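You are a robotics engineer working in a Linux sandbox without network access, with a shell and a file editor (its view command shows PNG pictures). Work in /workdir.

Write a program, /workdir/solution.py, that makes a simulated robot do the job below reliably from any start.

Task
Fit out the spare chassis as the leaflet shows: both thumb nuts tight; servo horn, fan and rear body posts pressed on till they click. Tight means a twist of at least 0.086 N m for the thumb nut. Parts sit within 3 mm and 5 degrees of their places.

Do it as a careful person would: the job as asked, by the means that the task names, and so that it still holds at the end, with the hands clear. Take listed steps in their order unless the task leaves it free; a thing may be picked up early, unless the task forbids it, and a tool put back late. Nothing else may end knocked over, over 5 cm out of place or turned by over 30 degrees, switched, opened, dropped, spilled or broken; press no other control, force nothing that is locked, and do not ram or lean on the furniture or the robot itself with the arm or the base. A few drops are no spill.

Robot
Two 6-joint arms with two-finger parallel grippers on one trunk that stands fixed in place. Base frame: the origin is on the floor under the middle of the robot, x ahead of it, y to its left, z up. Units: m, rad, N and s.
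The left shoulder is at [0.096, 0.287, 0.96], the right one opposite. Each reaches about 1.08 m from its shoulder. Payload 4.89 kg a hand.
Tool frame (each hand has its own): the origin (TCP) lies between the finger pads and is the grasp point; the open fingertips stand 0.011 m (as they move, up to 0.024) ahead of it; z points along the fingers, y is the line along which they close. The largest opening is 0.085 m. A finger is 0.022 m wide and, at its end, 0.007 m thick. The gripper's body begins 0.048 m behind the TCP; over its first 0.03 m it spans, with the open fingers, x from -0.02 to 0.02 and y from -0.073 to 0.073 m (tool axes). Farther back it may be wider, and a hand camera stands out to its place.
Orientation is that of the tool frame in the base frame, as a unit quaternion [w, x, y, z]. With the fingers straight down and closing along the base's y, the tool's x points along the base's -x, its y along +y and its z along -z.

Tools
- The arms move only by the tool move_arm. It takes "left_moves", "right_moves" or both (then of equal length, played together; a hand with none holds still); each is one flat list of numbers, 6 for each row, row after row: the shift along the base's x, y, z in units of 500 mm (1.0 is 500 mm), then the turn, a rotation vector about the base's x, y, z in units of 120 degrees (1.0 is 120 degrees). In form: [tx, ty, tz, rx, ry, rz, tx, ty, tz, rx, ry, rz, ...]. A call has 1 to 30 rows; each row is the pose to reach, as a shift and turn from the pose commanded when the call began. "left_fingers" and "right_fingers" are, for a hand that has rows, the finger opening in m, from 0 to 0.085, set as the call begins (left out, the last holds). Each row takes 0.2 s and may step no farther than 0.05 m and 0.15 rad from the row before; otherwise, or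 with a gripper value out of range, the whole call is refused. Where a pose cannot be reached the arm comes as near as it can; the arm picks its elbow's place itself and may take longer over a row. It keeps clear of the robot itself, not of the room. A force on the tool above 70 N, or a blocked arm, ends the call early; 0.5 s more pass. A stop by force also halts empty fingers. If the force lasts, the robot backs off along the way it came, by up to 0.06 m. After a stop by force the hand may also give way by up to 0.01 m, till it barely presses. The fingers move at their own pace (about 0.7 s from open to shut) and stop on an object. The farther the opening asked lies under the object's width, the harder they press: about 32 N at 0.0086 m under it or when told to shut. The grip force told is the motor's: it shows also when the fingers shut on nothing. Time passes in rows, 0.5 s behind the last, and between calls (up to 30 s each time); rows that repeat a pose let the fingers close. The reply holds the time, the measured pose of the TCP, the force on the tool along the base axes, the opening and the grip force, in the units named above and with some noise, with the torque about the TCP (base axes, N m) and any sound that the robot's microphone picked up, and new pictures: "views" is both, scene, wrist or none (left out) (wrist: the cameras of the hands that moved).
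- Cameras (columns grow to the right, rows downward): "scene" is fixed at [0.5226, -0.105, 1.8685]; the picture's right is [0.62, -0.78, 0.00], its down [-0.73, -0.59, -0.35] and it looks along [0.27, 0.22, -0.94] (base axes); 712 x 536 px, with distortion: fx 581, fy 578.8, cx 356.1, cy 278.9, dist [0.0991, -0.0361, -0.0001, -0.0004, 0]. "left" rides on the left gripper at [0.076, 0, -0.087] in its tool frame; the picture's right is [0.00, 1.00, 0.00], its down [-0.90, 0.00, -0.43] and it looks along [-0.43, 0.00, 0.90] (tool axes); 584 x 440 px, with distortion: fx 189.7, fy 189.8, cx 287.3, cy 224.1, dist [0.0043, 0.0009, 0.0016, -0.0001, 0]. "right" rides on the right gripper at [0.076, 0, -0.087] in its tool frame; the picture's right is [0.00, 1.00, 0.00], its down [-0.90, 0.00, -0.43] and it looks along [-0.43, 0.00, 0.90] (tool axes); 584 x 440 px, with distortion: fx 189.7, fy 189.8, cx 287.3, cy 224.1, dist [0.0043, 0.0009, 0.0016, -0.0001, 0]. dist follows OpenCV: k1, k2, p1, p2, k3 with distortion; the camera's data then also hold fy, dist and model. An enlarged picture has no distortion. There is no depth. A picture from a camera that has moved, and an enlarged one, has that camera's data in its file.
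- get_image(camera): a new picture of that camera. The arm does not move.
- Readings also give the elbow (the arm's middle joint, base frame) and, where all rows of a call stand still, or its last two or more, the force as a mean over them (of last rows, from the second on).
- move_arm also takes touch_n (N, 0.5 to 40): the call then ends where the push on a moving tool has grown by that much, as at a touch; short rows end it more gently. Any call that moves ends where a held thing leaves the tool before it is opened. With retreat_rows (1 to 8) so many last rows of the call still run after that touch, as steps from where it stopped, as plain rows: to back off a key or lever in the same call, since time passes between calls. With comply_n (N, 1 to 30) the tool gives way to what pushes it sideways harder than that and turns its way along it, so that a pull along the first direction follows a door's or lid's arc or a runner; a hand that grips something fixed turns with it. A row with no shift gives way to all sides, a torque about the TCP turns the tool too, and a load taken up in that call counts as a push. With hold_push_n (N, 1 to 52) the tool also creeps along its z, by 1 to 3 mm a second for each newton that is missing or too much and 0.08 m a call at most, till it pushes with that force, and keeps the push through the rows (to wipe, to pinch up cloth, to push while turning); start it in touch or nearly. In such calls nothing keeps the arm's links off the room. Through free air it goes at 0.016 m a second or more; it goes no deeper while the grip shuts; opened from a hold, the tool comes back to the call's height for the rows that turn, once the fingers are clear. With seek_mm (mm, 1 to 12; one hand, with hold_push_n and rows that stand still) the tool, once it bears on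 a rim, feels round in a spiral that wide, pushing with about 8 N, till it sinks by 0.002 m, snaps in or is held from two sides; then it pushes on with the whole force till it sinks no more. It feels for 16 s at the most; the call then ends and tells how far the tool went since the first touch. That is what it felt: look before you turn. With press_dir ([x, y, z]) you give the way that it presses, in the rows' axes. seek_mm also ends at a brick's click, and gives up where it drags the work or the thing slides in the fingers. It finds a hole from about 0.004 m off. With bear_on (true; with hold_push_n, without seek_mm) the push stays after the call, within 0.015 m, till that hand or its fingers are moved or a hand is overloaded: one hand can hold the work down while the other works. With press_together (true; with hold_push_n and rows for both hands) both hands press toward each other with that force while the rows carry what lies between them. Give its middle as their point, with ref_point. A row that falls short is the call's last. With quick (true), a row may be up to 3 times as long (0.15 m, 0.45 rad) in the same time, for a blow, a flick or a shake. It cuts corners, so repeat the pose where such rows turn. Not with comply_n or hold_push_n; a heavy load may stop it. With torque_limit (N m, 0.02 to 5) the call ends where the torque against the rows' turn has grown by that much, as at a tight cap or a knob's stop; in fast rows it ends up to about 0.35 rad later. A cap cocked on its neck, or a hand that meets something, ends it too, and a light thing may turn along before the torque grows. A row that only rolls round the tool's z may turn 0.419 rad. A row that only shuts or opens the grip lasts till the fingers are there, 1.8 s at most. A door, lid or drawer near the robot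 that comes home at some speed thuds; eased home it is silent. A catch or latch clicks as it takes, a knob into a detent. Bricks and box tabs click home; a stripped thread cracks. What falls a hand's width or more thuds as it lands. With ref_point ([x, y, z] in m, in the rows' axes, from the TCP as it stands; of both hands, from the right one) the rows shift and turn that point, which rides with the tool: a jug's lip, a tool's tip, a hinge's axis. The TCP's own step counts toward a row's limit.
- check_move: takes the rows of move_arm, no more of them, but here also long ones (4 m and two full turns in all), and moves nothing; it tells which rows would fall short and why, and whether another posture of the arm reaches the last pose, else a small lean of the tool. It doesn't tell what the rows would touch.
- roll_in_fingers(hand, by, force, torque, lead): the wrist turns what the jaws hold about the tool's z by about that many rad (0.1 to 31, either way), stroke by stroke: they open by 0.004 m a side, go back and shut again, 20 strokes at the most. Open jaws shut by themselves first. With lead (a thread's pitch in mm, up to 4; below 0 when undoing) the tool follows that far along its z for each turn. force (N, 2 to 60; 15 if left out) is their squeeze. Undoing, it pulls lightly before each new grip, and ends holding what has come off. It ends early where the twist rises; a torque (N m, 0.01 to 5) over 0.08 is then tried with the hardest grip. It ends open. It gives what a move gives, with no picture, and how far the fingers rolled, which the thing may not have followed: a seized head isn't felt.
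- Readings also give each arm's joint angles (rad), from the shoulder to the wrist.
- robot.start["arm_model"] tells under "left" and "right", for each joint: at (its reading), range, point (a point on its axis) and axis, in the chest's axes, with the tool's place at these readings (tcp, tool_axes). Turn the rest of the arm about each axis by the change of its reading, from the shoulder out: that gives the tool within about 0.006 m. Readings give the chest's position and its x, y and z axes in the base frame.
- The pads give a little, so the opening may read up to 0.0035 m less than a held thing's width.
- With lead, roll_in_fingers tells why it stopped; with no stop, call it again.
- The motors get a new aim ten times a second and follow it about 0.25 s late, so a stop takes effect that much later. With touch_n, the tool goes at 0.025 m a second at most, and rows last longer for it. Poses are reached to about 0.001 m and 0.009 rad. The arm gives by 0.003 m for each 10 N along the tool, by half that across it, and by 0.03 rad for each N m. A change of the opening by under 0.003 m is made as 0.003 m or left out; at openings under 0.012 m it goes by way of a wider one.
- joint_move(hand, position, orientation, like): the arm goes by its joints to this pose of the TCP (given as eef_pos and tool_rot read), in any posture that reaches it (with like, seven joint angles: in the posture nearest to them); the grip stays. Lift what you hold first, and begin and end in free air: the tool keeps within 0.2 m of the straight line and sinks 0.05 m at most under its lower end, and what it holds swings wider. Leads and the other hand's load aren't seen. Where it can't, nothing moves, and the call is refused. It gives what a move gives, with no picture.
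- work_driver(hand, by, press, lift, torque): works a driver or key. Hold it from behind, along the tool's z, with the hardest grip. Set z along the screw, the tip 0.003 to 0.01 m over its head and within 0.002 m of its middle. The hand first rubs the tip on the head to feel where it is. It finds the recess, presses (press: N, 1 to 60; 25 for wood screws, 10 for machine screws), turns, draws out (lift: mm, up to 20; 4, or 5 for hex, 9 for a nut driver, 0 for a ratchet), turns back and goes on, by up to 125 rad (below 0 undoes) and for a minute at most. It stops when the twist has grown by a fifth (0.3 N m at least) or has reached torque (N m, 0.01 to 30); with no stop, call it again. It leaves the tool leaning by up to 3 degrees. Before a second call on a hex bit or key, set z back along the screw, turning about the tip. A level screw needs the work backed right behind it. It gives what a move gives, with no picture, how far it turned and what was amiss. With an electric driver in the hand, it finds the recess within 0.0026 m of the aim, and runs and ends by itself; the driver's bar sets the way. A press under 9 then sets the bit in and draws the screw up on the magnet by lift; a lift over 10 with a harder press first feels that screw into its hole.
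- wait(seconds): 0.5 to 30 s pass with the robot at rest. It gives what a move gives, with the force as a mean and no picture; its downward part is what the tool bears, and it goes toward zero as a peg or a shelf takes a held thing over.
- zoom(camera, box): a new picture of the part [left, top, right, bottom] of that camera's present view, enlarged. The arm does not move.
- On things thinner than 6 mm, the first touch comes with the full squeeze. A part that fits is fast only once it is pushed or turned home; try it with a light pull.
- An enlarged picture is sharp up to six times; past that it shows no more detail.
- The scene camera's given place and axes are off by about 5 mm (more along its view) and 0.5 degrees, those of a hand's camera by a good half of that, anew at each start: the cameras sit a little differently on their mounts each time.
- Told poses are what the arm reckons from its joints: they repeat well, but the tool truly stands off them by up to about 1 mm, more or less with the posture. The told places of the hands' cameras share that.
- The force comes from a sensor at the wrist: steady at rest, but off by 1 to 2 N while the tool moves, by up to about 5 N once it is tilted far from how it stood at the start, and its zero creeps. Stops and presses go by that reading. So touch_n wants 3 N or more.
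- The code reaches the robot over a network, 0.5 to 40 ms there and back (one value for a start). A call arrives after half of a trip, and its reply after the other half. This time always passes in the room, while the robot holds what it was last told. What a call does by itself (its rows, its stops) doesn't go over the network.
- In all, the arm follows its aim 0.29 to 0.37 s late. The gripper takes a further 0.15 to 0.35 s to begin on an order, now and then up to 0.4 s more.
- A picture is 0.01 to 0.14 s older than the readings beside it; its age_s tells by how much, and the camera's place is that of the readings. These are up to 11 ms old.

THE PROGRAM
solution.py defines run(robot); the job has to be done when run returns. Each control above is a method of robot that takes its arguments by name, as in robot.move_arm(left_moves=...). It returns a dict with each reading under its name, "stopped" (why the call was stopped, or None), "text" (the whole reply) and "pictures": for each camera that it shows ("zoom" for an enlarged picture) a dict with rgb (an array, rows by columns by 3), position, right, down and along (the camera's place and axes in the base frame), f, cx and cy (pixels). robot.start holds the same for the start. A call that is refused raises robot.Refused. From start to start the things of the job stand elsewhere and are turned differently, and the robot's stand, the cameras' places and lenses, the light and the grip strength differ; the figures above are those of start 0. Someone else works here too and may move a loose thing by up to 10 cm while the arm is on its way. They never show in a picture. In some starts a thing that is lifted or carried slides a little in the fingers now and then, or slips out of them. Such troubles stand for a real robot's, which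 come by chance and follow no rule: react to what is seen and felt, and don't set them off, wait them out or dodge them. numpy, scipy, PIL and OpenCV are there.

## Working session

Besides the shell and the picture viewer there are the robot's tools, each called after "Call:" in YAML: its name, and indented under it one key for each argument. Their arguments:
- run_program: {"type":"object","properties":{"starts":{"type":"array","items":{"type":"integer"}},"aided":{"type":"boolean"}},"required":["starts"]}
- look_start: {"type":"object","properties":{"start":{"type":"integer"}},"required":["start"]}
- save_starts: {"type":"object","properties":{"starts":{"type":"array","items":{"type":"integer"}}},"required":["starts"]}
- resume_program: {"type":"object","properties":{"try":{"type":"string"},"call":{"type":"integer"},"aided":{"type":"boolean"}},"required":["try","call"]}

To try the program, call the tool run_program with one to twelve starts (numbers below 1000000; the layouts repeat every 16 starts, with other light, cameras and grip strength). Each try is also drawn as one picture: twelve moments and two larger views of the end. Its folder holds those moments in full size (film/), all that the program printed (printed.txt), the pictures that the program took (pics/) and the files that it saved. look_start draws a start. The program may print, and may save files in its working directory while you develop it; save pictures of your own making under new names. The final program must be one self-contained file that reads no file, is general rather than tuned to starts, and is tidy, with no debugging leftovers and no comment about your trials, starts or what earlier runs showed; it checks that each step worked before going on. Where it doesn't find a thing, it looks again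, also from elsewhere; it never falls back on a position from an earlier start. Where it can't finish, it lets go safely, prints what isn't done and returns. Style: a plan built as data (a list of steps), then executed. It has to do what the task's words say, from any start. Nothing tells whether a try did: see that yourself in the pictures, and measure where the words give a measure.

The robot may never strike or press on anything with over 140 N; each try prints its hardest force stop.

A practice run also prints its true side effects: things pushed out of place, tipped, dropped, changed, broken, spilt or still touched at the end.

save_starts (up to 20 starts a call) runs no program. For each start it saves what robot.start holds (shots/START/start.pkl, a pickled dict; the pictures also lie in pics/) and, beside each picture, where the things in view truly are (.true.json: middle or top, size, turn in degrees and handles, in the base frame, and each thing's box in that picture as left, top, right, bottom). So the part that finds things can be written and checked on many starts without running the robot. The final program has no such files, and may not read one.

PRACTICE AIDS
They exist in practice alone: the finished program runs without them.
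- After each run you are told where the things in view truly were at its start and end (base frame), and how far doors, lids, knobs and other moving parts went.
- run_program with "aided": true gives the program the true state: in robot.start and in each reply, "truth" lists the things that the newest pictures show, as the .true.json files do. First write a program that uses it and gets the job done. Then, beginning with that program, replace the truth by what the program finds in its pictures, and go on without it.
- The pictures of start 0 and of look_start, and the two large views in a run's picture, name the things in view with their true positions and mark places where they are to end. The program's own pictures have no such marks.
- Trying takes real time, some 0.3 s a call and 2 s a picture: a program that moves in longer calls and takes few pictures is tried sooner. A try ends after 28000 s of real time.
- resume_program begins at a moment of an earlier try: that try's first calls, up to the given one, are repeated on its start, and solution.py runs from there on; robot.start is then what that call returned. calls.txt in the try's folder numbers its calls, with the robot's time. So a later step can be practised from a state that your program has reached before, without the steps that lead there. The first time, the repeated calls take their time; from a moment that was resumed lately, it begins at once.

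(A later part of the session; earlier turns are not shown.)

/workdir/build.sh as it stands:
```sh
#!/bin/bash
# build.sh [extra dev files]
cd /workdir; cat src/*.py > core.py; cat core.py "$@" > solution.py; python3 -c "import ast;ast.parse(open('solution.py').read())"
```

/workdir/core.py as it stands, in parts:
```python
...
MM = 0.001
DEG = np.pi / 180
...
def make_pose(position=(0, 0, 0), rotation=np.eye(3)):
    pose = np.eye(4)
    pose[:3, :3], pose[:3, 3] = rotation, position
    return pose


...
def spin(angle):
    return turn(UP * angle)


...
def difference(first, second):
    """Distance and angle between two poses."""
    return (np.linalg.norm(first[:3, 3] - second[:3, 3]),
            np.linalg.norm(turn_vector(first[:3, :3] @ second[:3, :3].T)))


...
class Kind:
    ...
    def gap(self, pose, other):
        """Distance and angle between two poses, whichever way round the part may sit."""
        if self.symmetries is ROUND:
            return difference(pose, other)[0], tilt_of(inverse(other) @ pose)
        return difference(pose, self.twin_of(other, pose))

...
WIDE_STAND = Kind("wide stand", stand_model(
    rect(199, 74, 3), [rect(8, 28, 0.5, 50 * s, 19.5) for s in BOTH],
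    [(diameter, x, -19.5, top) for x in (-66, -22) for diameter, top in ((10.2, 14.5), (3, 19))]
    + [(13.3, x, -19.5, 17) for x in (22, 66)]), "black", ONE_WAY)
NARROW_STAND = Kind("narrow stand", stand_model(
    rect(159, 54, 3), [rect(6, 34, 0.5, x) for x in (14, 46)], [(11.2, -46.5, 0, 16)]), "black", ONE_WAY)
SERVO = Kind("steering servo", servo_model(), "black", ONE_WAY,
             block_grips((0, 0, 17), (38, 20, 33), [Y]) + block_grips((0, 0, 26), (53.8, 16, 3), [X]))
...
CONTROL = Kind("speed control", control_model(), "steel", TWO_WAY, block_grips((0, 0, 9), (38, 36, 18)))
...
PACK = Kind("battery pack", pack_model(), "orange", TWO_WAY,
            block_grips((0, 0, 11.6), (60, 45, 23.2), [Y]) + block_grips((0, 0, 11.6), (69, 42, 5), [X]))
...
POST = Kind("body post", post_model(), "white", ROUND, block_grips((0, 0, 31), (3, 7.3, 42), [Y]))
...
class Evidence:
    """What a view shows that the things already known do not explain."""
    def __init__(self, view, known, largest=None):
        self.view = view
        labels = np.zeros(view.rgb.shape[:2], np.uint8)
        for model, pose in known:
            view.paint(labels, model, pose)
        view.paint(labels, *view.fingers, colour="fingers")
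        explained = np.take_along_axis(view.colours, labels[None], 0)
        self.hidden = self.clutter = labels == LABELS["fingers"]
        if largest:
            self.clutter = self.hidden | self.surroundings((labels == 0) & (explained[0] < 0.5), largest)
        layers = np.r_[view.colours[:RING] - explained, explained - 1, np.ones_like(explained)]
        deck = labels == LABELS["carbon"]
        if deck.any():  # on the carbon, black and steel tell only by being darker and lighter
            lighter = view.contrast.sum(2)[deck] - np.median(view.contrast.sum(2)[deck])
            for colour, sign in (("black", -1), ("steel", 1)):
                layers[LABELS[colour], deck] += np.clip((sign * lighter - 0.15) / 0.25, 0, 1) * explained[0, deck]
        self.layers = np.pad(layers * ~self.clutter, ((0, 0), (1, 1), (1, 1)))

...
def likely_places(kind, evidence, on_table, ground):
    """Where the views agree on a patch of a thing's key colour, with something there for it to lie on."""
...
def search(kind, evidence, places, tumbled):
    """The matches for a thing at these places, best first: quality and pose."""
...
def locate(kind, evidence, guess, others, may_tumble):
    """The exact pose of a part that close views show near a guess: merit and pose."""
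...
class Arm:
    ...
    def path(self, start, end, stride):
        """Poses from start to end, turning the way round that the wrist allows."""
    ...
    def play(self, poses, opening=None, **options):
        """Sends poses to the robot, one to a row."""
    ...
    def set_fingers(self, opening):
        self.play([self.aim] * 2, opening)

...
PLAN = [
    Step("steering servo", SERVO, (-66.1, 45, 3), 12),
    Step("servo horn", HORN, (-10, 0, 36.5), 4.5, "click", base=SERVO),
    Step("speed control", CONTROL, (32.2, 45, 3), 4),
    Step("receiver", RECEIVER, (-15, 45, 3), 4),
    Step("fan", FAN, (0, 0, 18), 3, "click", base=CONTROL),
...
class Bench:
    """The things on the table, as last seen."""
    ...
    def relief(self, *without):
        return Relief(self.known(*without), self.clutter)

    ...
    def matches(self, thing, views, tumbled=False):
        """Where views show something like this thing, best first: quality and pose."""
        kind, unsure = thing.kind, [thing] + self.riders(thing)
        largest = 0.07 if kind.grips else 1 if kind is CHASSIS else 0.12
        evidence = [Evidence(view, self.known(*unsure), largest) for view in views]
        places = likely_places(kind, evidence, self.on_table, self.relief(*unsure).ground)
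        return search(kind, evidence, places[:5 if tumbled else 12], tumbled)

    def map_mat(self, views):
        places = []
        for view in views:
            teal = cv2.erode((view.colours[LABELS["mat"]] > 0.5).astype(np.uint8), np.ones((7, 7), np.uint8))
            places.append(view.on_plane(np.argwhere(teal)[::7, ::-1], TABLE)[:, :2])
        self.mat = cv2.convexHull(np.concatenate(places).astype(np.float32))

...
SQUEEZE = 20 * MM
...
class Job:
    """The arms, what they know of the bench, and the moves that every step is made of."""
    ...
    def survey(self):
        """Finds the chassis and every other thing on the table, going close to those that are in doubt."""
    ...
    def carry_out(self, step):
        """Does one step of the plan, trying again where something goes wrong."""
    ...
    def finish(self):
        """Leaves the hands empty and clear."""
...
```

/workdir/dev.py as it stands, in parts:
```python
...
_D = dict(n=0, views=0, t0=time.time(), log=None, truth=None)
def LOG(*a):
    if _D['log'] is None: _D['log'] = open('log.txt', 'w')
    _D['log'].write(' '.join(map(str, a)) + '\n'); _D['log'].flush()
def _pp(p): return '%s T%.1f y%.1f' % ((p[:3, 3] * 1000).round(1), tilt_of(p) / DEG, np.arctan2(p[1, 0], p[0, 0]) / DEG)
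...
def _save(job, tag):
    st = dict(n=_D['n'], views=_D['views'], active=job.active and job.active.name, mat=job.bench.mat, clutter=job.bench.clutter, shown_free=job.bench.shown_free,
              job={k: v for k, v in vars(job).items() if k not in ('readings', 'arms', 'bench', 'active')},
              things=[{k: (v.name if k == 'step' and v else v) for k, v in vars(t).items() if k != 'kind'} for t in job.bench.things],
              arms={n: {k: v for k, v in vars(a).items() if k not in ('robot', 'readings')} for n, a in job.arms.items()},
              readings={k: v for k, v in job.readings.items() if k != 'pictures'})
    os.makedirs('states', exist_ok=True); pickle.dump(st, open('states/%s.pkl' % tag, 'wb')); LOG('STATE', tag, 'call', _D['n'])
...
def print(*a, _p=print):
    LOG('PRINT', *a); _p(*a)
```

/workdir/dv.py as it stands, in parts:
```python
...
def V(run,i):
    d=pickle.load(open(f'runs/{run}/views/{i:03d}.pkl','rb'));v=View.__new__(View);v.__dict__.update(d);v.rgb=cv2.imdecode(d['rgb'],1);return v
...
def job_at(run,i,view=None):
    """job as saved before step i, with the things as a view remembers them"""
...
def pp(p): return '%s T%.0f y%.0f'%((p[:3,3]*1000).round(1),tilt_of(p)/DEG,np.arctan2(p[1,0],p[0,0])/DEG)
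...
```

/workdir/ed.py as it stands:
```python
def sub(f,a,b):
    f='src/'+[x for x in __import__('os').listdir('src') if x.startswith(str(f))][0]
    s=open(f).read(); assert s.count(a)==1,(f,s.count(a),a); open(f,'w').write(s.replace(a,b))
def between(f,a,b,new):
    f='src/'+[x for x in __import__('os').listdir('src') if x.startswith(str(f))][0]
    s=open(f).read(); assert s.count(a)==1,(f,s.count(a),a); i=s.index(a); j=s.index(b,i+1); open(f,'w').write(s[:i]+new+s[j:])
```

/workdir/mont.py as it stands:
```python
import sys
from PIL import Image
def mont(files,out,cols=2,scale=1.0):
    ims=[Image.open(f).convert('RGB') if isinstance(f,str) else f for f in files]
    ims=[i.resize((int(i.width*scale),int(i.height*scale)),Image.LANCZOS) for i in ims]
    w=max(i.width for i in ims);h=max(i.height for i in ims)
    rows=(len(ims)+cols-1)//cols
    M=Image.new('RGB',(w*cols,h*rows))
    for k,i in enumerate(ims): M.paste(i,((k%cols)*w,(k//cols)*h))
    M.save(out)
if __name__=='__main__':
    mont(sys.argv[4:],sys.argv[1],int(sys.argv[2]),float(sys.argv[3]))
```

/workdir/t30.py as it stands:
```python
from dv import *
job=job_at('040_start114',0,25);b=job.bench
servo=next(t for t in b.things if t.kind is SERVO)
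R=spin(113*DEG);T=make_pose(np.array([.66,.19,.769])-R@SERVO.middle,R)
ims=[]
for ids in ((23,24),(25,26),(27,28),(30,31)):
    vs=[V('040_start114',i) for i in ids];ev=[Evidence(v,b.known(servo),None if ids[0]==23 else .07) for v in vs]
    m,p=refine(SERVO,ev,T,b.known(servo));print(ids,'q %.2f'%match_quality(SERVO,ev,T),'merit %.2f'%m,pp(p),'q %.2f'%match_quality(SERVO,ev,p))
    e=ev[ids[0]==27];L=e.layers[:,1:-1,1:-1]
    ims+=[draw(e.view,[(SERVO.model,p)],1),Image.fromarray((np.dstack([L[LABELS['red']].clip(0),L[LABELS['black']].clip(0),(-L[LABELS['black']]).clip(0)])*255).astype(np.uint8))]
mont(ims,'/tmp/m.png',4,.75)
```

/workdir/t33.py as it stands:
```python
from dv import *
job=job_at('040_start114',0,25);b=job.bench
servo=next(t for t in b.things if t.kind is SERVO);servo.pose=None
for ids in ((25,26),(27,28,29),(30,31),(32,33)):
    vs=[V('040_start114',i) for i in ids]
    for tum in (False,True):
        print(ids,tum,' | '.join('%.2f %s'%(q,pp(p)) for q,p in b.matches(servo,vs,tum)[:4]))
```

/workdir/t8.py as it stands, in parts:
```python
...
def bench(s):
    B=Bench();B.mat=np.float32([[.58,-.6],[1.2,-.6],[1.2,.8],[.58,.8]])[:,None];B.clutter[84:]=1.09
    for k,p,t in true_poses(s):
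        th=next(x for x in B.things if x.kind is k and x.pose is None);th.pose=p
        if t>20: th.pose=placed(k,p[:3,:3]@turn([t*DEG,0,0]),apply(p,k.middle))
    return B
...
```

View /tmp/m.png

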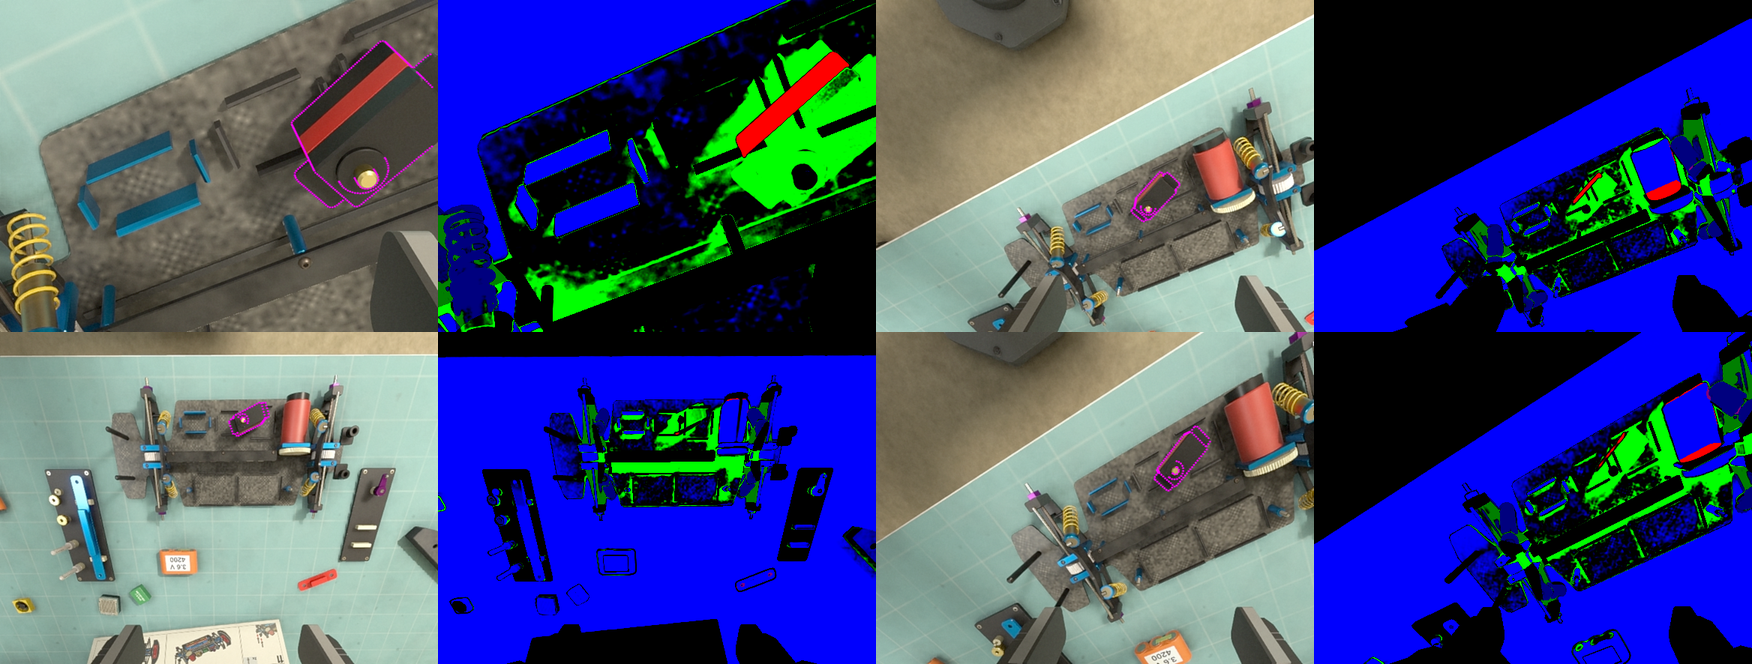

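```bash
cd /workdir && export OMP_NUM_THREADS=1 && python3 - <<'E'
from ed import *
sub('35','''np.clip((sign * lighter - 0.15) / 0.25, 0, 1) * explained[0, deck]''','''np.clip(2 * sign * lighter - 0.3, 0, 0.5) * explained[0, deck]''')
E
./build.sh; python3 t30.py; python3 t33.py; grep -n "view [0-9]* zoom" runs/040_start105/log.txt | head -9; cat > t34.py <<'E'
from dv import *
import core
runs=sys.argv[1:]
for run in runs:
    vs=[V(run,i) for i in (2,5,6)]
    b=Bench();b.map_mat(vs);out=[]
    old=V(run,7).things
    for t,(n,p,h,s) in zip(b.things,old):
        if t.kind in (WIDE_STAND,NARROW_STAND,SERVO,CONTROL):
            m=b.matches(t,vs);t.pose=m[0][1]
            others=[q for q,pp_ in m if t.kind.gap(pp_,m[0][1])[0]>.03]
            out.append('%s %.2f/%.2f d%.0f'%(n.split()[-1][:5],m[0][0],max(others,default=0),t.kind.gap(t.pose,p)[0]*1000))
        else: t.pose=p
    print(run,' | '.join(out),flush=True)
E
(python3 t34.py 040_start10{1,5,6,7,8,9} 032_start6{6,7} > /tmp/a.txt & python3 t34.py 040_start11{0,1,2,3,4,5} 032_start7{0,1} > /tmp/b.txt; wait); cat /tmp/a.txt /tmp/b.txt
```

```text
(23, 24) q 0.46 merit 0.66 [660.  191.2 748.4] T0 y113 q 0.49
(25, 26) q 0.41 merit 0.63 [659.6 191.4 748.6] T0 y112 q 0.43
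(27, 28) q 0.33 merit 0.65 [659.  191.  748.1] T0 y113 q 0.28
(30, 31) q 0.40 merit 0.68 [659.2 191.2 749.8] T0 y113 q 0.40
(25, 26) False 0.44 [660.3 190.8 747.5] T0 y112 | 0.44 [660.4 190.9 747.5] T0 y112 | 0.39 [661.9 191.4 740. ] T0 y116
(25, 26) True 0.44 [656.3 189.4 748.3] T10 y113 | 0.32 [657.4 209.3 777.7] T163 y107 | 0.07 [701.6  87.  768.9] T28 y-97
(27, 28, 29) False 0.33 [668.6 175.9 740. ] T0 y-45 | 0.32 [659.2 190.7 744.5] T0 y112 | 0.32 [720.6 140.6 747.5] T0 y88 | 0.32 [668.6 175.2 740. ] T0 y-52
(27, 28, 29) True 0.38 [720.2 145.1 780.4] T175 y90 | 0.38 [720.6 143.4 786.4] T175 y90 | 0.35 [662.  186.8 741.9] T9 y113 | 0.32 [658.5 187.  780.3] T169 y111
(30, 31) False 0.41 [659.2 191.  750.5] T0 y115 | 0.40 [659.6 190.6 750.5] T0 y115 | 0.30 [668.  178.3 740. ] T0 y-63 | 0.22 [654.4 209.1 740. ] T0 y-75
(30, 31) True 0.42 [657.6 190.9 749.6] T5 y115 | 0.24 [661.7 214.5 777.9] T160 y170 | 0.24 [663.  216.4 778.9] T160 y170 | 0.07 [708.4 262.5 798.6] T26 y-67
(32, 33) False 0.26 [663.3 189.5 740. ] T0 y103 | 0.11 [700.3  83.3 753.5] T0 y100 | 0.09 [703.8  86.  756.5] T0 y-97 | 0.07 [708.6  68.6 740. ] T0 y-99
(32, 33) True 0.23 [716.7  76.5 755.5] T31 y-115 | 0.12 [728.1 256.9 743.2] T21 y86 | 0.07 [713.9 262.8 782.1] T22 y-88
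6:  view 0 zoom 3.2
8:  view 1 zoom 4.7
11:  view 2 zoom 1.6
16:  view 3 zoom 3.2
18:  view 4 zoom 4.7
21:  view 5 zoom 1.6
23:  view 6 zoom 1.6
47:  view 7 zoom 5.3
49:  view 8 zoom 5.1
040_start101 stand 0.76/0.08 d0 | stand 0.88/0.00 d0 | servo 0.54/0.00 d0 | contr 0.53/0.00 d0
040_start105 stand 0.71/0.00 d0 | stand 0.80/0.00 d0 | servo 0.66/0.00 d0 | contr 0.57/0.00 d0
040_start106 stand 0.79/0.00 d0 | stand 0.83/0.00 d2 | servo 0.45/0.21 d0 | contr 0.71/0.00 d0
040_start107 stand 0.44/0.00 d0 | stand 0.79/0.00 d0 | servo 0.69/0.00 d0 | contr 0.65/0.00 d0
040_start108 stand 0.77/0.00 d0 | stand 0.81/0.00 d0 | servo 0.58/0.00 d0 | contr 0.60/0.00 d0
040_start109 stand 0.81/0.00 d0 | stand 0.84/0.00 d0 | servo 0.67/0.00 d0 | contr 0.60/0.00 d0
032_start66 stand 0.47/0.14 d0 | stand 0.80/0.00 d0 | servo 0.74/0.00 d0 | contr 0.57/0.00 d0
032_start67 stand 0.67/0.12 d0 | stand 0.91/0.00 d0 | servo 0.65/0.00 d0 | contr 0.88/0.00 d0
040_start110 stand 0.38/0.00 d0 | stand 0.84/0.00 d0 | servo 0.45/0.00 d0 | contr 0.65/0.00 d0
040_start111 stand 0.39/0.10 d0 | stand 0.80/0.00 d0 | servo 0.48/0.00 d0 | contr 0.55/0.00 d0
040_start112 stand 0.46/0.00 d0 | stand 0.84/0.00 d0 | servo 0.65/0.00 d0 | contr 0.61/0.00 d0
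040_start113 stand 0.77/0.11 d0 | stand 0.91/0.00 d0 | servo 0.64/0.00 d0 | contr 0.74/0.00 d0
040_start114 stand 0.46/0.09 d0 | stand 0.79/0.00 d0 | servo 0.73/0.00 d0 | contr 0.58/0.00 d0
040_start115 stand 0.76/0.00 d0 | stand 0.91/0.00 d1 | servo 0.64/0.00 d0 | contr 0.88/0.00 d0
032_start70 stand 0.81/0.00 d0 | stand 0.89/0.00 d0 | servo 0.42/0.00 d0 | contr 0.67/0.00 d0
032_start71 stand 0.77/0.16 d0 | stand 0.83/0.00 d0 | servo 0.65/0.00 d0 | contr 0.69/0.00 d0
```

```bash
cd /workdir && export OMP_NUM_THREADS=1 && grep -n -E "^> |^= |view " runs/040_start114/log.txt | sed -n 30,90p | cut -c1-170; cat > t35.py <<'E'
from dv import *
job=job_at('040_start114',0,25);b=job.bench
servo=next(t for t in b.things if t.kind is SERVO);servo.pose=None
T=make_pose(np.array([.6595,.1912,.7485]),spin(113*DEG))
for ids in ((23,24),(25,26),(30,31),(32,33)):
  vs=[V('040_start114',i) for i in ids]
  for kind in (SERVO,CONTROL):
    known=b.known(servo)+[(SERVO.model,T)]
    ev=[Evidence(v,known) for v in vs]
    places=likely_places(kind,ev,lambda p:abs(p[0]-.70)<.07 and abs(p[1]-.15)<.15,b.relief(servo).ground)[:4]
    for q,p in search(kind,ev,places,False)[:2]:
        m,p2=locate(kind,ev,p,known,True)
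        print(ids,kind.name,'false q %.2f merit %.2f'%(q,m),pp(p2),flush=True)
  ev=[Evidence(v,b.known(servo)) for v in vs]
  for g in (make_pose((.6686,.1759,.74),spin(-45*DEG)),make_pose((.6592,.1907,.7445),spin(112*DEG))):
    m,p2=locate(SERVO,ev,g,b.known(servo),True);print(ids,'true merit %.2f'%m,pp(p2),flush=True)
E
python3 t35.py
```

```text
67:  view 12 zoom 5.0
69:= locate battery pack  [ 765.1 -258.5  746. ] T0.0 y98.0  True -> 0.928 [ 765.7 -258.3  739.3] T0.0 y100.5 
70:= inspect  battery pack None -> 0.928 
71:> find  fan
72:> inspect  fan None
74:  view 13 zoom 5.7
76:  view 14 zoom 5.8
77:= locate fan  [ 974.  -264.2  740. ] T0.0 y7.1  True -> 0.95 [ 973.6 -265.6  739.9] T0.0 y5.5 
78:= inspect  fan None -> 0.95 
79:> find  thumb nut
80:> inspect  thumb nut None
82:  view 15 zoom 6.0
84:  view 16 zoom 5.6
86:= locate thumb nut  [ 797.3 -119.6  755. ] T0.0 y0.0  True -> 1.04 [ 798.3 -120.5  754.1] T0.0 y-1.0 
87:= inspect  thumb nut None -> 1.04 
88:> find  thumb nut
89:> inspect  thumb nut None
91:  view 17 zoom 5.1
93:  view 18 zoom 6.0
95:= locate thumb nut  [ 766.3 -127.6  746. ] T0.0 y-27.5  True -> 0.992 [ 767.3 -129.2  745.2] T0.0 y-26.3 
96:= inspect  thumb nut None -> 0.992 
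98:> carry_out  steering servo
99:> mount  steering servo steering servo
100:> find  steering servo [659.  113.7 742.7] T0.2 y90.5
101:> inspect  steering servo [659.  113.7 742.7] T0.2 y90.5
104:  view 19 zoom 4.9
106:  view 20 zoom 3.9
107:= locate steering servo  [648.6 501.2 740. ] T0.0 y-132.4  True -> 0.944 [649.4 503.3 740.1] T0.0 y-132.9 
108:= inspect  steering servo [659.  113.7 742.7] T0.2 y90.5 -> 0.944 [2s]
109:> choose_route  steering servo steering servo
110:= route   steering servo steering servo -> left c0.3 lean 0/0 w20/32/28 True [3s]
111:= choose_route  steering servo steering servo -> left c0.3 lean 0/0 w20/32/28 True [3s]
112:> pick  steering servo left c0.3 lean 0/0 w20/32/28
114:  view 21 zoom 5.3
119:  view 22 zoom 3.2
121:> lift  left 0.015
123:= lift  left 0.015 -> True 
124:> put_in_place  steering servo left c0.3 lean 0/0 w20/32/28 steering servo
125:> line_up  left steering servo steering servo [0. 0. 0.] T0.0 y-0.0
131:> recover  steering servo
133:> mount  steering servo steering servo
134:> find  steering servo [659.  113.7 742.7] T0.2 y90.5
135:> inspect  steering servo [659.  113.7 742.7] T0.2 y90.5
137:  view 23 zoom 4.7
139:  view 24 zoom 3.6
141:= locate steering servo  [658.  142.2 746.9] T0.3 y100.4  True -> 0.144 [695.2 166.  767.6] T25.2 y-153.9 [9s]
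142:= inspect  steering servo [659.  113.7 742.7] T0.2 y90.5 -> 0.144 [11s]
144:  view 25 zoom 1.7
146:  view 26 zoom 1.6
149:> overview  0
152:  view 27 zoom 1.6
155:  view 28 zoom 1.6
157:  view 29 zoom 1.6
158:= overview  0 ->  
162:  view 30 zoom 1.7
164:  view 31 zoom 1.6
168:  view 32 zoom 1.7
170:  view 33 zoom 1.9
173:> inspect  steering servo [659.  113.7 742.7] T0.2 y90.5
175:  view 34 zoom 5.3
177:  view 35 zoom 3.7
(23, 24) steering servo false q 0.11 merit 0.22 [685.9 157.4 740. ] T0 y-6
(23, 24) steering servo false q 0.06 merit 0.22 [701.   92.7 780.3] T0 y136
(23, 24) speed control false q 0.07 merit 0.53 [727.8 200.  747.2] T21 y1
(23, 24) true merit 0.66 [660.  191.2 748.3] T0 y113
(23, 24) true merit 0.66 [660.  191.2 748.3] T0 y113
(25, 26) steering servo false q 0.14 merit 0.37 [670.  225.6 740. ] T0 y-180
(25, 26) steering servo false q 0.13 merit 0.39 [674.7 234.7 741.3] T22 y176
(25, 26) speed control false q 0.12 merit 0.44 [727.7 213.9 754.6] T8 y92
(25, 26) true merit 0.62 [659.5 191.4 748.6] T0 y113
(25, 26) true merit 0.63 [659.7 191.4 748.3] T0 y112
(30, 31) steering servo false q 0.14 merit 0.39 [709.6 240.2 740. ] T0 y-127
(30, 31) steering servo false q 0.11 merit 0.38 [699.3 225.  740. ] T0 y46
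(30, 31) speed control false q 0.07 merit 0.34 [697.3 275.4 814.6] T25 y1
(30, 31) true merit 0.68 [659.2 191.2 749.8] T0 y113
(30, 31) true merit 0.68 [659.2 191.1 749.9] T0 y113
(32, 33) steering servo false q 0.09 merit 0.35 [706.6  73.5 752.6] T30 y-95
(32, 33) steering servo false q 0.05 merit 0.31 [731.3 271.9 739.4] T11 y157
(32, 33) speed control false q 0.09 merit 0.44 [739.9 229.9 740. ] T0 y91
(32, 33) true merit 0.39 [664.4 187.7 740. ] T0 y100
(32, 33) true merit 0.57 [659.4 191.  749.7] T0 y113
```

```bash
cd /workdir; sed -n 290,315p src/70_job.py; cat src/40_arm.py; sed -n '120,$p' dev.py
```

```text
            raise Trouble(f"the {part.kind.name} slipped in the fingers")

    def let_go(self, arm, part, opening):
        """Opens the fingers and withdraws; from a long part that leans on it, the hand draws back along its axis."""
        part.pose, part.held = arm.pose @ part.held, None
        arm.set_fingers(opening)
        if part.box(0)[:, 2].max() > TABLE + 0.12 and tilt_of(part.pose) > 45 * DEG:
            arm.travel(shifted(arm.aim, arm.aim[:3, Z] * -0.08), stride=5 * MM)
        arm.travel(shifted(arm.aim, way_out(arm.aim) * 0.035), stride=0.015)

    def touch_down(self, arm, part, opening):
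        """Lowers a part by feel on to the mat below it, and lets go."""
        arm.lower(arm.pose[2, 3] - apply(arm.pose @ part.held, part.kind.corners)[:, 2].min() + TABLE - 3 * MM, 3)
        self.let_go(arm, part, opening)

    def set_down(self, arm, part, target, opening):
        """Leaves a part on the mat, to take it again another way."""
        self.carry(arm, part, raised(target, 0.03))
        self.shows_in_hand(arm, part)
        hand = target @ inverse(part.held)
        if arm.reaches(hand) and lean_of(hand) < 65 * DEG:
            arm.travel(raised(hand, 0.022))
        self.touch_down(arm, part, opening)

    def line_up(self, arm, part, step, turned):
        """Brings a held part right over its place, looking at both on the way down."""

# ---------------------------------------------------------------------------- the arms

DOWN = np.diag([-1.0, 1.0, -1.0])
CAMERA = make_pose((0.0763, 0, -0.0865), turn([0, -25.456 * DEG, 0]) @ spin(90 * DEG))
UPPER_ARM, FOREARM, SIDE_OFFSET, WRIST_LINK, TOOL_LENGTH = 0.425, 0.392, 0.134, 0.1, 0.242
MIN_STRETCH, MAX_STRETCH, MAX_ROLL = 0.3, 0.806, 168 * DEG
WIDE_OPEN = 0.085


def tool_turn(yaw, lean=0.0):
    """Fingers down, camera looking towards this yaw; a positive lean lifts the camera's side."""
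    return spin(yaw) @ turn([0, lean, 0]) @ DOWN


class Arm:
    """One arm with its hand and camera."""

    def __init__(self, robot, name, readings):
        self.robot, self.name, self.readings = robot, name, readings
        self.side = 1 if name == "left" else -1
        chest = make_pose(readings["chest position"], np.array(readings["chest axes"]).T)
        self.base = apply(chest, np.array(readings["arm_model"][name]["point"][0]))
        self.offset = np.zeros(3)
        self.aim, self.trust = self.pose, 0
        self.clicked = False
        self.lens = readings["pictures"][name]
        self.mount_error = np.eye(4)
        self.mat_rgb = mat_colour(self.lens["rgb"], MAT_RGB / 2)

    @property
    def pose(self):
        w, x, y, z = self.readings[self.name + "_tool_rot"]
        return make_pose(self.readings[self.name + "_eef_pos"] - self.offset, Rotation.from_quat([x, y, z, w]).as_matrix())

    @property
    def width(self):
        return self.readings[self.name + "_gripper_width"]

    @property
    def squeezing(self):
        """Whether the fingers bear on something hard."""
        return self.readings[self.name + "_grasp_force"] > 1.0 and self.width > MM

    @property
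    def force(self):
        return np.array(self.readings[self.name + "_wrist_force"])

    @property
    def twist(self):
        """The torque against a clockwise turn, seen from above."""
        return self.readings[self.name + "_moment"][2]

    def posture(self, poses):
        """Stretch of the two long links, wrist roll, and points along wrist and forearm."""
        along = poses[..., :3, 2]
        wrist = poses[..., :3, 3] - TOOL_LENGTH * along - self.base
        radius = np.maximum(np.hypot(wrist[..., 0], wrist[..., 1]), SIDE_OFFSET)
        heading = np.arctan2(wrist[..., 1], wrist[..., 0]) + self.side * np.arcsin(SIDE_OFFSET / radius)
        outward = np.stack([np.cos(heading), np.sin(heading), 0 * heading], -1)
        across = np.cross(UP, outward)
        link = unit(np.cross(along, across))
        bend = wrist - WRIST_LINK * link
        roll = np.arctan2((link * poses[..., :3, 1]).sum(-1), -(link * poses[..., :3, 0]).sum(-1))
        end = bend + self.side * SIDE_OFFSET * across
        joints = np.stack([wrist, bend, (bend + end) / 2, end, 0.92 * end + 0.012 * UP, 0.84 * end + 0.024 * UP], -2)
        return np.linalg.norm(end, axis=-1), roll, joints + self.base

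    def reaches(self, poses):
        """Which poses lie in the arm's range; that always takes in the place where it stands."""
        (stretch, roll, _), (own_stretch, own_roll, _) = self.posture(poses), self.posture(self.aim)
        return ((stretch > min(MIN_STRETCH, own_stretch - 0.03)) & (stretch < max(MAX_STRETCH, own_stretch + MM))
                & (abs(roll) < max(MAX_ROLL, abs(own_roll) + 2 * DEG)))

    def call(self, control, **arguments):
        try:
            reply = getattr(self.robot, control)(**arguments)
        except self.robot.Refused as refusal:
            raise Trouble(f"the robot refused a call ({refusal})") from refusal
        self.readings.update(reply)
        self.clicked |= any(line.startswith("heard") and ("snap" in line or "click" in line)
                            for line in reply["text"].splitlines())
        return reply.get("stopped")

    def path(self, start, end, stride):
        """Poses from start to end, turning the way round that the wrist allows."""
        leans = [swing(-UP, pose[:3, 2]) for pose in (start, end)]
        yaws = [turn_vector(lean.T @ pose[:3, :3] @ DOWN)[2] for lean, pose in zip(leans, (start, end))]
        first, last = map(turn_vector, leans)
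        shift, short = end[:3, 3] - start[:3, 3], (yaws[1] - yaws[0] + np.pi) % (2 * np.pi) - np.pi
        for yaw in (short, short - np.copysign(2 * np.pi, short)):
            angle = np.hypot(yaw, np.linalg.norm(last - first))
            count = int(max(np.linalg.norm(shift) / stride, angle / 0.125)) + 1
            poses = np.array([make_pose(start[:3, 3] + share * shift,
                                        turn(first + share * (last - first)) @ spin(yaws[0] + share * yaw) @ DOWN)
                              for share in np.linspace(0, 1, count + 1)])
            if abs(np.diff(self.posture(poses)[1])).max() < np.pi:
                break
        return list(poses[1:])

    def move(self, *goals, stride=0.045, **options):
        """Goes through the goals in turn; tells why it was stopped, if it was."""
        poses = []
        for goal in goals:
            poses += self.path(poses[-1] if poses else self.aim, goal, stride)
        return self.play(poses, **options)

    def roll(self, angle, opening, shift=np.zeros(3), **options):
        """Sets the fingers, then turns the hand clockwise about its own axis."""
        shares = np.linspace(0, 1, int(abs(angle) / 0.39) + 2)
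        return self.play([shifted(self.aim @ make_pose(rotation=spin(angle * share)), shift * share) for share in shares],
                         opening, **options)

    def play(self, poses, opening=None, **options):
        """Sends poses to the robot, one to a row."""
        if opening is not None:
            options[self.name + "_fingers"] = float(np.clip(opening, 0, WIDE_OPEN))
        while poses:
            turns = np.array([turn_vector(pose[:3, :3] @ self.aim[:3, :3].T) for pose in poses[:30]])
            count = max(1, np.cumprod(np.linalg.norm(turns, axis=1) < 2.8).sum())
            shifts = np.array(poses[:count])[:, :3, 3] - self.aim[:3, 3]
            rows = np.c_[shifts / 0.5, turns[:count] / (120 * DEG)]
            stopped = self.call("move_arm", **{self.name + "_moves": rows.ravel().tolist()}, **options)
            self.follow_aim(poses[:count], stopped, "hold_push_n" in options)
            poses = poses[count:]
            if stopped:
                return stopped
        return None

    def follow_aim(self, rows, stopped, pushed):
        """Keeps track of the commanded pose, which the joints' friction scatters the readings round."""
        span = rows[-1][:3, 3] - self.aim[:3, 3]
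        self.aim = rows[-1]
        if stopped:
            self.aim = shifted(self.aim, unit(span) * (unit(span) @ (self.pose - self.aim)[:3, 3]))
        if pushed or np.greater(difference(self.aim, self.pose), (0.002, 0.02)).any():
            self.lose_aim()
        elif not stopped and np.linalg.norm(span) > 0.012:
            self.trust = min(self.trust + 1, 6)
            error = turn_vector(self.pose[:3, :3] @ self.aim[:3, :3].T)
            self.aim = make_pose(self.aim[:3, 3] + (self.pose - self.aim)[:3, 3] / self.trust,
                                 turn(error / self.trust) @ self.aim[:3, :3])

    def lose_aim(self):
        self.aim, self.trust = self.pose, 0

    def travel(self, *goals, **options):
        """A move through free air, which has to arrive."""
        goals = [goal for goal, after in zip(goals, goals[1:]) if sum(difference(goal, after)) > 1e-4] + [goals[-1]]
        stopped = self.move(*goals, **options)
        for _ in range(3):
            if not stopped and difference(self.pose, goals[-1])[0] > 0.004 and np.linalg.norm(self.force) < 10:
                stopped = self.move(goals[-1])
        if stopped or difference(self.pose, goals[-1])[0] > 0.004:
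            raise Trouble(f"the {self.name} arm did not arrive ({stopped})")

    def lower(self, height, touch=4.0):
        """Sinks straight down to this height of the TCP; tells whether it touched something first."""
        return self.move(raised(self.aim, height - self.pose[2, 3]), stride=3 * MM, touch_n=touch)

    def set_fingers(self, opening):
        self.play([self.aim] * 2, opening)

    def press(self, push, **options):
        return self.play([self.aim] * 4, hold_push_n=push, press_dir=[0, 0, -1], **options)

    def look(self, points, most=6.0):
        """An enlarged picture that takes in these points."""
        self.call("wait", seconds=0.5)
        height, width = self.lens["rgb"].shape[:2]
        seen = apply(inverse(self.pose @ CAMERA @ self.mount_error), points)
        pixels = self.lens["f"] * seen[:, :2] / np.maximum(seen[:, 2:], 0.02) + [self.lens["cx"], self.lens["cy"]]
        size = np.array([width, height])
        pixels = np.clip(pixels, 0, size)
        box = size * min(1.0, max((np.ptp(pixels, axis=0) / size).max(), 1 / most))
        corner = np.clip((pixels.min(0) + pixels.max(0) - box) / 2, 0, size - box)
        self.call("zoom", camera=self.name, box=[int(value) for value in np.r_[corner, corner + box]])
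        view = View(self.readings["pictures"]["zoom"], self)
        drift = self.pose[:3, 3] - view.hand[:3, 3]
        self.offset, self.aim = self.offset + drift, shifted(self.aim, -drift)
        return view

RESUME, UNTIL, SKIP = None, 99, ()
def run(robot):
    failed = []
    try:
        if RESUME:
            job = _D['job'] = _load(robot, '/workdir/runs/%s/states/%d.pkl' % RESUME)
        else:
            job = _D['job'] = Job(robot); job.survey()
        for i, step in enumerate(PLAN):
            if (RESUME[1] if RESUME else 0) <= i < UNTIL and i not in SKIP and len(failed) < 2:
                _save(job, i)
                try: job.carry_out(step)
                except Trouble: failed.append(step.name); job.finish()
        _save(job, min(UNTIL, 14))
        job.finish()
        if job.readings.get('truth') is not None:
            v = _verdict(robot.get_image(camera='scene')['truth']); LOG('VERDICT', v); print(';'.join(x for x in v.split(';') if '**' in x) or 'all in place')
    except Exception:
        LOG(traceback.format_exc()); print(traceback.format_exc()[-150:])
    print('failed', failed, 'real %.0f cpu %.0f robot %.0f calls %d' % (time.time() - _D['t0'], time.process_time(), job.readings['t'], _D['n']))
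def print(*a, _p=print):
    LOG('PRINT', *a); _p(*a)
```

```bash
cd /workdir && cat src/50_plan.py
```

```text
# ---------------------------------------------------------------------------- planning grasps

MAP_CORNER, MAP_SHAPE = np.array([0.25, -0.85]), (1150, 1900)
SIDE_ROOM = ((1, 2.0), (2, 0.8), (3, 0.3), (5, 0.0))  # millimetres left beside the fingers, and their cost
CARRY_HEIGHT = TABLE + 0.085


def cells(points, size=1):
    index = (((points[..., :2] - MAP_CORNER) / MM + 0.5) / size).astype(np.int32)
    return tuple(np.clip(index[..., axis], 0, MAP_SHAPE[axis] // size - 1) for axis in (0, 1))


def disc(radius):
    return (np.hypot(*np.mgrid[-radius:radius + 1, -radius:radius + 1]) <= radius + 0.3).astype(np.uint8)


@lru_cache(maxsize=64)
def hand_points(gap_mm):
    """Points on the fingertips' corners, all over the fingers, and on the rest of the hand."""
    fingers = finger_model(gap_mm * MM)
    tips = np.concatenate([solid.corners for solid in fingers if solid.exact])
    slim = [solid.surface((2 if solid.corners[:, 2].max() > fingertip(gap_mm * MM) - 0.02 else 4) * MM) for solid in fingers]
    return tips[tips[:, 2] > 0][::2], np.concatenate(slim), np.concatenate([solid.surface(7 * MM) for solid in HAND_BODY])


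class Relief:
    """The height of everything on the table, a cell to the millimetre."""

    def __init__(self, known, clutter):
        heights = np.full(MAP_SHAPE, TABLE, np.float32)
        for model, pose in known:
            for solid in model:
                if solid.has_body:
                    self.add(heights, solid, pose)
        coarse = heights.reshape(-1, 10, MAP_SHAPE[1] // 10, 10).max((1, 3))
        heights = np.maximum(heights, np.kron(clutter, np.ones((10, 10), np.float32)))
        self.widened = {room: cv2.dilate(heights, disc(room)) for room, _ in SIDE_ROOM}
        self.coarse = np.maximum(coarse, clutter)
        self.for_travel = np.maximum(cv2.dilate(coarse, np.ones((3, 3), np.uint8)), clutter.clip(TABLE + 0.033))
        self.for_links = [(cv2.dilate(self.coarse, disc(radius)), below) for radius, below in ((4, 0.068), (7, 0.045))]

    @staticmethod
    def add(heights, solid, pose):
        rows, columns = cells(apply(pose, solid.corners))
        window = np.s_[rows.min():rows.max() + 1, columns.min():columns.max() + 1]
        places = np.moveaxis(np.mgrid[window], 0, -1) * MM + MAP_CORNER - pose[:2, 3]
        normals = solid.planes[:, :3] @ pose[:3, :3].T
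        slopes = np.where(abs(normals[:, 2]) < 1e-4, 1e-4, normals[:, 2])
        levels = (0.2 * MM - solid.planes[:, 3] - places @ normals[:, :2].T) / slopes + pose[2, 3]
        top, bottom = levels[..., slopes > 0].min(-1), levels[..., slopes < 0].max(-1)
        heights[window] = np.maximum(heights[window], np.where(top > bottom, top, 0))

    def ground(self, points):
        return self.widened[5][cells(points)]

    def above(self, points, room, margin=1.2 * MM):
        return (points[..., 2] > self.widened[room][cells(points)] + margin).all(-1)

    def links_clear(self, arm, poses):
        joints = arm.posture(poses)[2]
        return np.all([(joints[..., 2] > heights[cells(joints, 10)] + below).all(-1)
                       for heights, below in self.for_links], 0)

    def free(self, arm, poses, points):
        """At which poses the arm may travel, given points on its hand and load."""
        carried = points @ poses[:, :3, :3].swapaxes(1, 2) + poses[:, None, :3, 3]
        return ((carried[..., 2] > self.for_travel[cells(carried, 10)] + 0.012).all(1)
                & self.links_clear(arm, poses) & arm.reaches(poses))

    def crowding(self, pose, *gaps):
        """What it costs to have the hand here with these openings; infinite where it would touch."""
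        points = [hand_points(round(gap / MM)) for gap in gaps]
        fingers = apply(pose, np.concatenate([part[1] for part in points]))
        if not self.above(apply(pose, points[0][2]), 5, 4 * MM):
            return np.inf
        cost = next((cost for room, cost in SIDE_ROOM[::-1] if self.above(fingers, room)), np.inf)
        return cost + 0.3 * (not self.above(fingers, 1, 2.4 * MM))


@lru_cache(maxsize=None)
def grasps_of(kind, makeshift):
    """The ways to hold a part: poses of the TCP in its frame, widths, costs and families."""
    poses, widths, costs, families = [], [], [], []
    for grip in kind.grips + kind.makeshift_grips * makeshift:
        axis, middle, size, angles = grip
        block, size = make_pose(np.array(middle) * MM, turn(np.array(angles) * DEG)), np.array(size) * MM
        patch = grid(size / 2 * (np.arange(3) != axis), np.where(np.arange(3) == axis, 1, 17))
        area = np.prod(np.delete(size, axis))
        full_area = np.prod(np.minimum(np.delete(size, axis), (22 * MM, 14 * MM)))
        cost = 8 * size[axis] + 0.1 * abs(angles[Y]) + (grip not in kind.grips)
        for sign in BOTH[:2 if len(kind.symmetries) == 1 or axis == Z else 1]:
            for angle in np.arange(-180, 180, 7.5) * DEG:
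                closing = np.eye(3)[axis] * sign
                along = turn(closing * angle) @ -np.eye(3)[Y if axis == Z else Z]
                rotation = np.c_[np.cross(closing, along), closing, along]
                across, _, deep = (patch @ rotation).T
                for depth in np.arange(deep.min() + 4 * MM, min(deep.max() + 5 * MM, deep.min() + 0.04), 1.0 * MM):
                    for aside in np.array([0, 4, -4, 8, -8, 12, -12, 16, -16]) * MM:
                        outside = np.maximum(np.c_[abs(across - aside) - 5.9 * MM, deep - depth + 5 * MM], 0)
                        touched = (np.linalg.norm(outside, axis=1) < 5 * MM) & (deep > depth - 36 * MM)
                        hold = np.sqrt(touched.mean() * area / full_area)
                        if hold > 0.52:
                            off_centre = np.linalg.norm(patch[touched].mean(0)[:2])
                            tcp = aside * rotation[:, 0] + (depth - fingertip(size[axis])) * along
                            poses.append(block @ make_pose(tcp, rotation))
                            widths.append(size[axis])
                            costs.append(cost + 5 * max(0.0, 1 - hold) + 120 * off_centre + 20 * abs(aside))
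                            families.append(hash((grip, sign, angle)))
    return tuple(map(np.array, (poses, widths, costs, families)))


def lean_of(poses):
    return np.arccos(np.clip(-poses[..., 2, 2], -1, 1))


@dataclass
class Limits:
    """How a hand may stand at a part, in degrees, and the spare openings (m) that it may have, with their costs."""
    lean: float
    lean_cost: float
    slant: float
    spares: tuple = ((8 * MM, 0.0), (4 * MM, 0.1))


TAKING = Limits(62, 0.01, 50, ((12 * MM, 0.0), (8 * MM, 0.3), (5 * MM, 0.8)))
LEAVING, FITTING, FITTING_POST = Limits(62, 0.02, 47), Limits(16, 0.1, 10), Limits(50, 0.1, 10)


class Station:
    """The cost of having an arm's hand at a part, for every grasp and every pose the part may have."""

    def __init__(self, arm, relief, grasps, widths, poses, pose_costs, limits, lift):
        self.relief, self.spares = relief, limits.spares
        self.poses, self.grasps, self.widths = np.array(poses), grasps, widths
        axes = np.einsum("pk,gkj->gpj", self.poses[:, 2, :3], self.grasps[:, :3, :3])
        self.bounds = np.full(axes.shape[:2], np.inf)
        index = np.nonzero((-axes[..., Z] > np.cos(limits.lean * DEG)) & (abs(axes[..., Y]) < np.sin(limits.slant * DEG)))
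        hands = self.poses[index[1]] @ self.grasps[index[0]]
        lifted = hands.copy()
        lifted[:, 2, 3] += lift
        fit = arm.reaches(hands) & arm.reaches(lifted) & relief.links_clear(arm, hands)
        for width in np.unique(self.widths):
            chosen = fit & (self.widths[index[0]] == width)
            tips = hand_points(round(width / MM))[0] @ hands[chosen, :3, :3].swapaxes(1, 2) + hands[chosen, None, :3, 3]
            fit[chosen] = relief.above(tips, 1)
        stretch, roll, _ = arm.posture(hands)
        costs = (limits.lean_cost * lean_of(hands) / DEG + 30 * np.maximum(stretch - 0.775, 0) + 0.1 * abs(roll) ** 2 / 2
                 + np.broadcast_to(pose_costs, len(poses))[index[1]])
        self.bounds[index] = np.where(fit, costs, np.inf)

    def best(self, grasp):
        """Cost, pose of the part and opening of the fingers for the best way to use a grasp here."""
        best, width = (np.inf, None, None), self.widths[grasp]
        for option in np.argsort(self.bounds[grasp])[:40]:
            for spare, cost in self.spares:
                cost += self.bounds[grasp, option]
                if cost < best[0] and width + spare <= WIDE_OPEN:
                    cost += self.relief.crowding(self.poses[option] @ self.grasps[grasp], width, width + spare)
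                    if cost < best[0]:
                        best = (cost, self.poses[option], width + spare)
        return best


@dataclass
class Route:
    """How one arm takes a part from one pose to another."""
    cost: float
    arm: Arm
    family: int
    grasp: np.ndarray
    width: float
    source: np.ndarray
    opening: float
    target: np.ndarray
    release: float


def clears_part(kind, grasp, width):
    points = hand_points(round(width / MM) + 2)
    points = apply(grasp, np.concatenate(points[1:]))
    points = points[(abs(points - kind.middle) < kind.size / 2 + MM).all(1)]
    return not any(solid.contains(points, 0.7 * MM).any() for solid in kind.model if solid.has_body)


def best_route(arm, relief, part, targets, target_costs, limits, lift):
    """The cheapest grasp that serves both where a part is and at one of the targets, or None."""
    kind = part.kind
    poses, widths, costs, families = grasps_of(kind, limits is LEAVING)
    costs = costs + 0.8 * sum(families == family for family in part.failed_grasps)
    sources = [part.pose @ make_pose(rotation=symmetry) for symmetry in kind.symmetries]
    upward = np.unique(np.array(targets)[:, 2, :3].round(3), axis=0)
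    usable = np.flatnonzero((poses[:, :3, 2] @ upward.T).min(1) < -np.cos(limits.lean * DEG))
    source = Station(arm, relief, poses[usable], widths[usable], sources, 0, TAKING, 0.08)
    bounds = source.bounds.min(1) + costs[usable]
    order = np.argsort(bounds)[:np.isfinite(bounds).sum()]
    if limits is LEAVING:
        shortlist = {}
        for index, grasp in zip(order, usable[order]):
            members = shortlist.setdefault(families[grasp], [])
            if len(members) < 8 and clears_part(kind, poses[grasp], widths[grasp]) and source.best(index)[0] < np.inf:
                members.append(index)
        order = [index for members in shortlist.values() for index in members]
    if not len(order):
        return None
    usable, source.grasps, source.widths, source.bounds = (
        column[order] for column in (usable, source.grasps, source.widths, source.bounds))
    target = Station(arm, relief, source.grasps, source.widths, targets, target_costs, limits, lift)
    bounds = costs[usable] + source.bounds.min(1) + target.bounds.min(1)
    best = None
    for index in np.argsort(bounds)[:600]:
        grasp = usable[index]
        if bounds[index] >= (best.cost - 0.05 if best else np.inf):
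            break
        if clears_part(kind, poses[grasp], widths[grasp]):
            take = source.best(index)
            leave = target.best(index) if take[1] is not None else take
            cost = costs[grasp] + take[0] + leave[0]
            if cost < (best.cost if best else np.inf):
                best = Route(cost, arm, families[grasp], poses[grasp], widths[grasp], *take[1:], *leave[1:])
    return best


def thinned(points):
    return points[np.unique((points / (8 * MM)).round(), axis=0, return_index=True)[1]]


def way_to(arm, relief, goal, points):
    """Poses to pass on a free way to a goal: straight up, across, and straight down."""
    ends, unchecked = [], []
    for pose in (arm.aim, goal):
        column = np.array([raised(pose, height) for height in np.arange(0, 0.2, 0.01)])
        usable = max(1, np.cumprod(arm.reaches(column)).sum())
        free = np.flatnonzero(relief.free(arm, column, points)[:usable])
        ends.append(column[free[0] if len(free) else usable - 1])
        beside_wall = not len(free) and ends[-1][2, 3] > TABLE + 0.17
        unchecked.append(0.04 if beside_wall else 0.006)
    lowest = min(max(end[2, 3] for end in ends), TABLE + 0.125)
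    for pull in (0, 0.06, 0.14, 0.24):
        for level in (lowest, *(TABLE + np.array([0.125, 0.15, 0.18, 0.22, 0.3]))):
            over = [shifted(end, unit((arm.base - end[:3, 3]) * [1, 1, 0]) * pull + UP * max(0.0, level - end[2, 3]))
                    for end in ends]
            stops = [ends[0], *over, ends[1]]
            poses = np.array([pose for start, end in zip(stops, stops[1:]) for pose in arm.path(start, end, 0.012)])
            away = np.all([np.linalg.norm(poses[:, :3, 3] - end[:3, 3], axis=1) > near for end, near in zip(ends, unchecked)], 0)
            if not away.any() or relief.free(arm, poses[away], points).all():
                return stops + [goal]
    raise Trouble(f"the {arm.name} arm has no free way")


def viewpoints(arm, relief, point, baseline, nearest):
    """Two poses of the hand, side by side, that look at a point from near by; or None."""
    heading = np.arctan2(*(point - arm.base)[1::-1])
    hand = thinned(np.concatenate(hand_points(85)[1:]))
    for lean in np.array([0, -12, -24, -36, -48]) * DEG:
        for distance in nearest + np.array([0, 0.03, 0.07]):
            for yaw in heading + np.array([0, 30, -30]) * DEG:
                rotation = tool_turn(yaw, lean)
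                pair = np.array([make_pose(point - rotation @ (0.005, 0, distance) + s * 0.045 * baseline, rotation)
                                 for s in BOTH])
                if relief.free(arm, pair, hand).all():
                    return pair
    return None
```

```bash
cd /workdir && cat > drop.py <<'E'

LEAST_SHARES = LEAST_SHARES[:5]
_carry = Job.carry
def _carry2(self, arm, part, pose):
    if _D.pop('drop', False):
        rng = _D.setdefault('rng', np.random.default_rng(int(arm.lens['rgb'].sum())))
        def once(*way, opening=None, **k):
            del arm.travel
            way = [g for g, after in zip(way, way[1:]) if sum(difference(g, after)) > 1e-4] + [way[-1]]
            poses = []
            for g in way: poses += arm.path(poses[-1] if poses else arm.aim, g, 0.03)
            far = np.r_[0, np.cumsum([difference(a, b)[0] for a, b in zip(poses, poses[1:])])]
            n = max(1, np.searchsorted(far, rng.uniform(0.1, 1.0) * far[-1]) + 1)
            arm.play(poses[:n]); w = arm.width
            LOG('DROP', part.kind.name, _pp(arm.pose @ part.held))
            arm.set_fingers(w + 10 * MM + part.kind.squash)
            arm.set_fingers(w - (0 if part.kind.squash else SQUEEZE))
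            if poses[n:]: arm.play(poses[n:])
        arm.travel = once
    _carry(self, arm, part, pose)
Job.carry = _carry2
_co = Job.carry_out
def _co2(self, step):
    _D['drop'] = True; t = time.process_time(); ok = 'FAIL'
    try:
        _co(self, step); ok = 'ok'
    finally:
        _D['drop'] = False; LOG('RESULT', step.name, ok, '%.0fs' % (time.process_time() - t))
Job.carry_out = _co2
MOST_STROKES = 48
def run(robot):
    failed = []
    job = _D['job'] = Job(robot); job.survey()
    needs = {1: [0], 4: [2], 7: [5, 6], 8: [7], 9: [7], 11: [10]}
    for i, step in enumerate(PLAN):
        if i == 9: continue
        if any(j in failed for j in needs.get(i, [])):
            failed.append(i); continue
        _save(job, i)
        try: job.carry_out(step)
        except Trouble:
            failed.append(i); job.finish()
            for t in job.bench.things:
                if t.kind is step.kind and not t.step and step.kind in (POST, PACK): t.step = None
        except Exception:
            LOG(traceback.format_exc()); print(traceback.format_exc()[-150:]); failed.append(i); job.finish()
    job.finish()
    print('failed', failed, 'real %.0f cpu %.0f robot %.0f calls %d' % (time.time() - _D['t0'], time.process_time(), job.readings['t'], _D['n']))
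def print(*a):
    LOG('PRINT', *a)
    if a[0] == 'failed': __import__('builtins').print(*a)
E
./build.sh dev.py drop.py && python3 -c "import solution"
```

```text
(no output)
```

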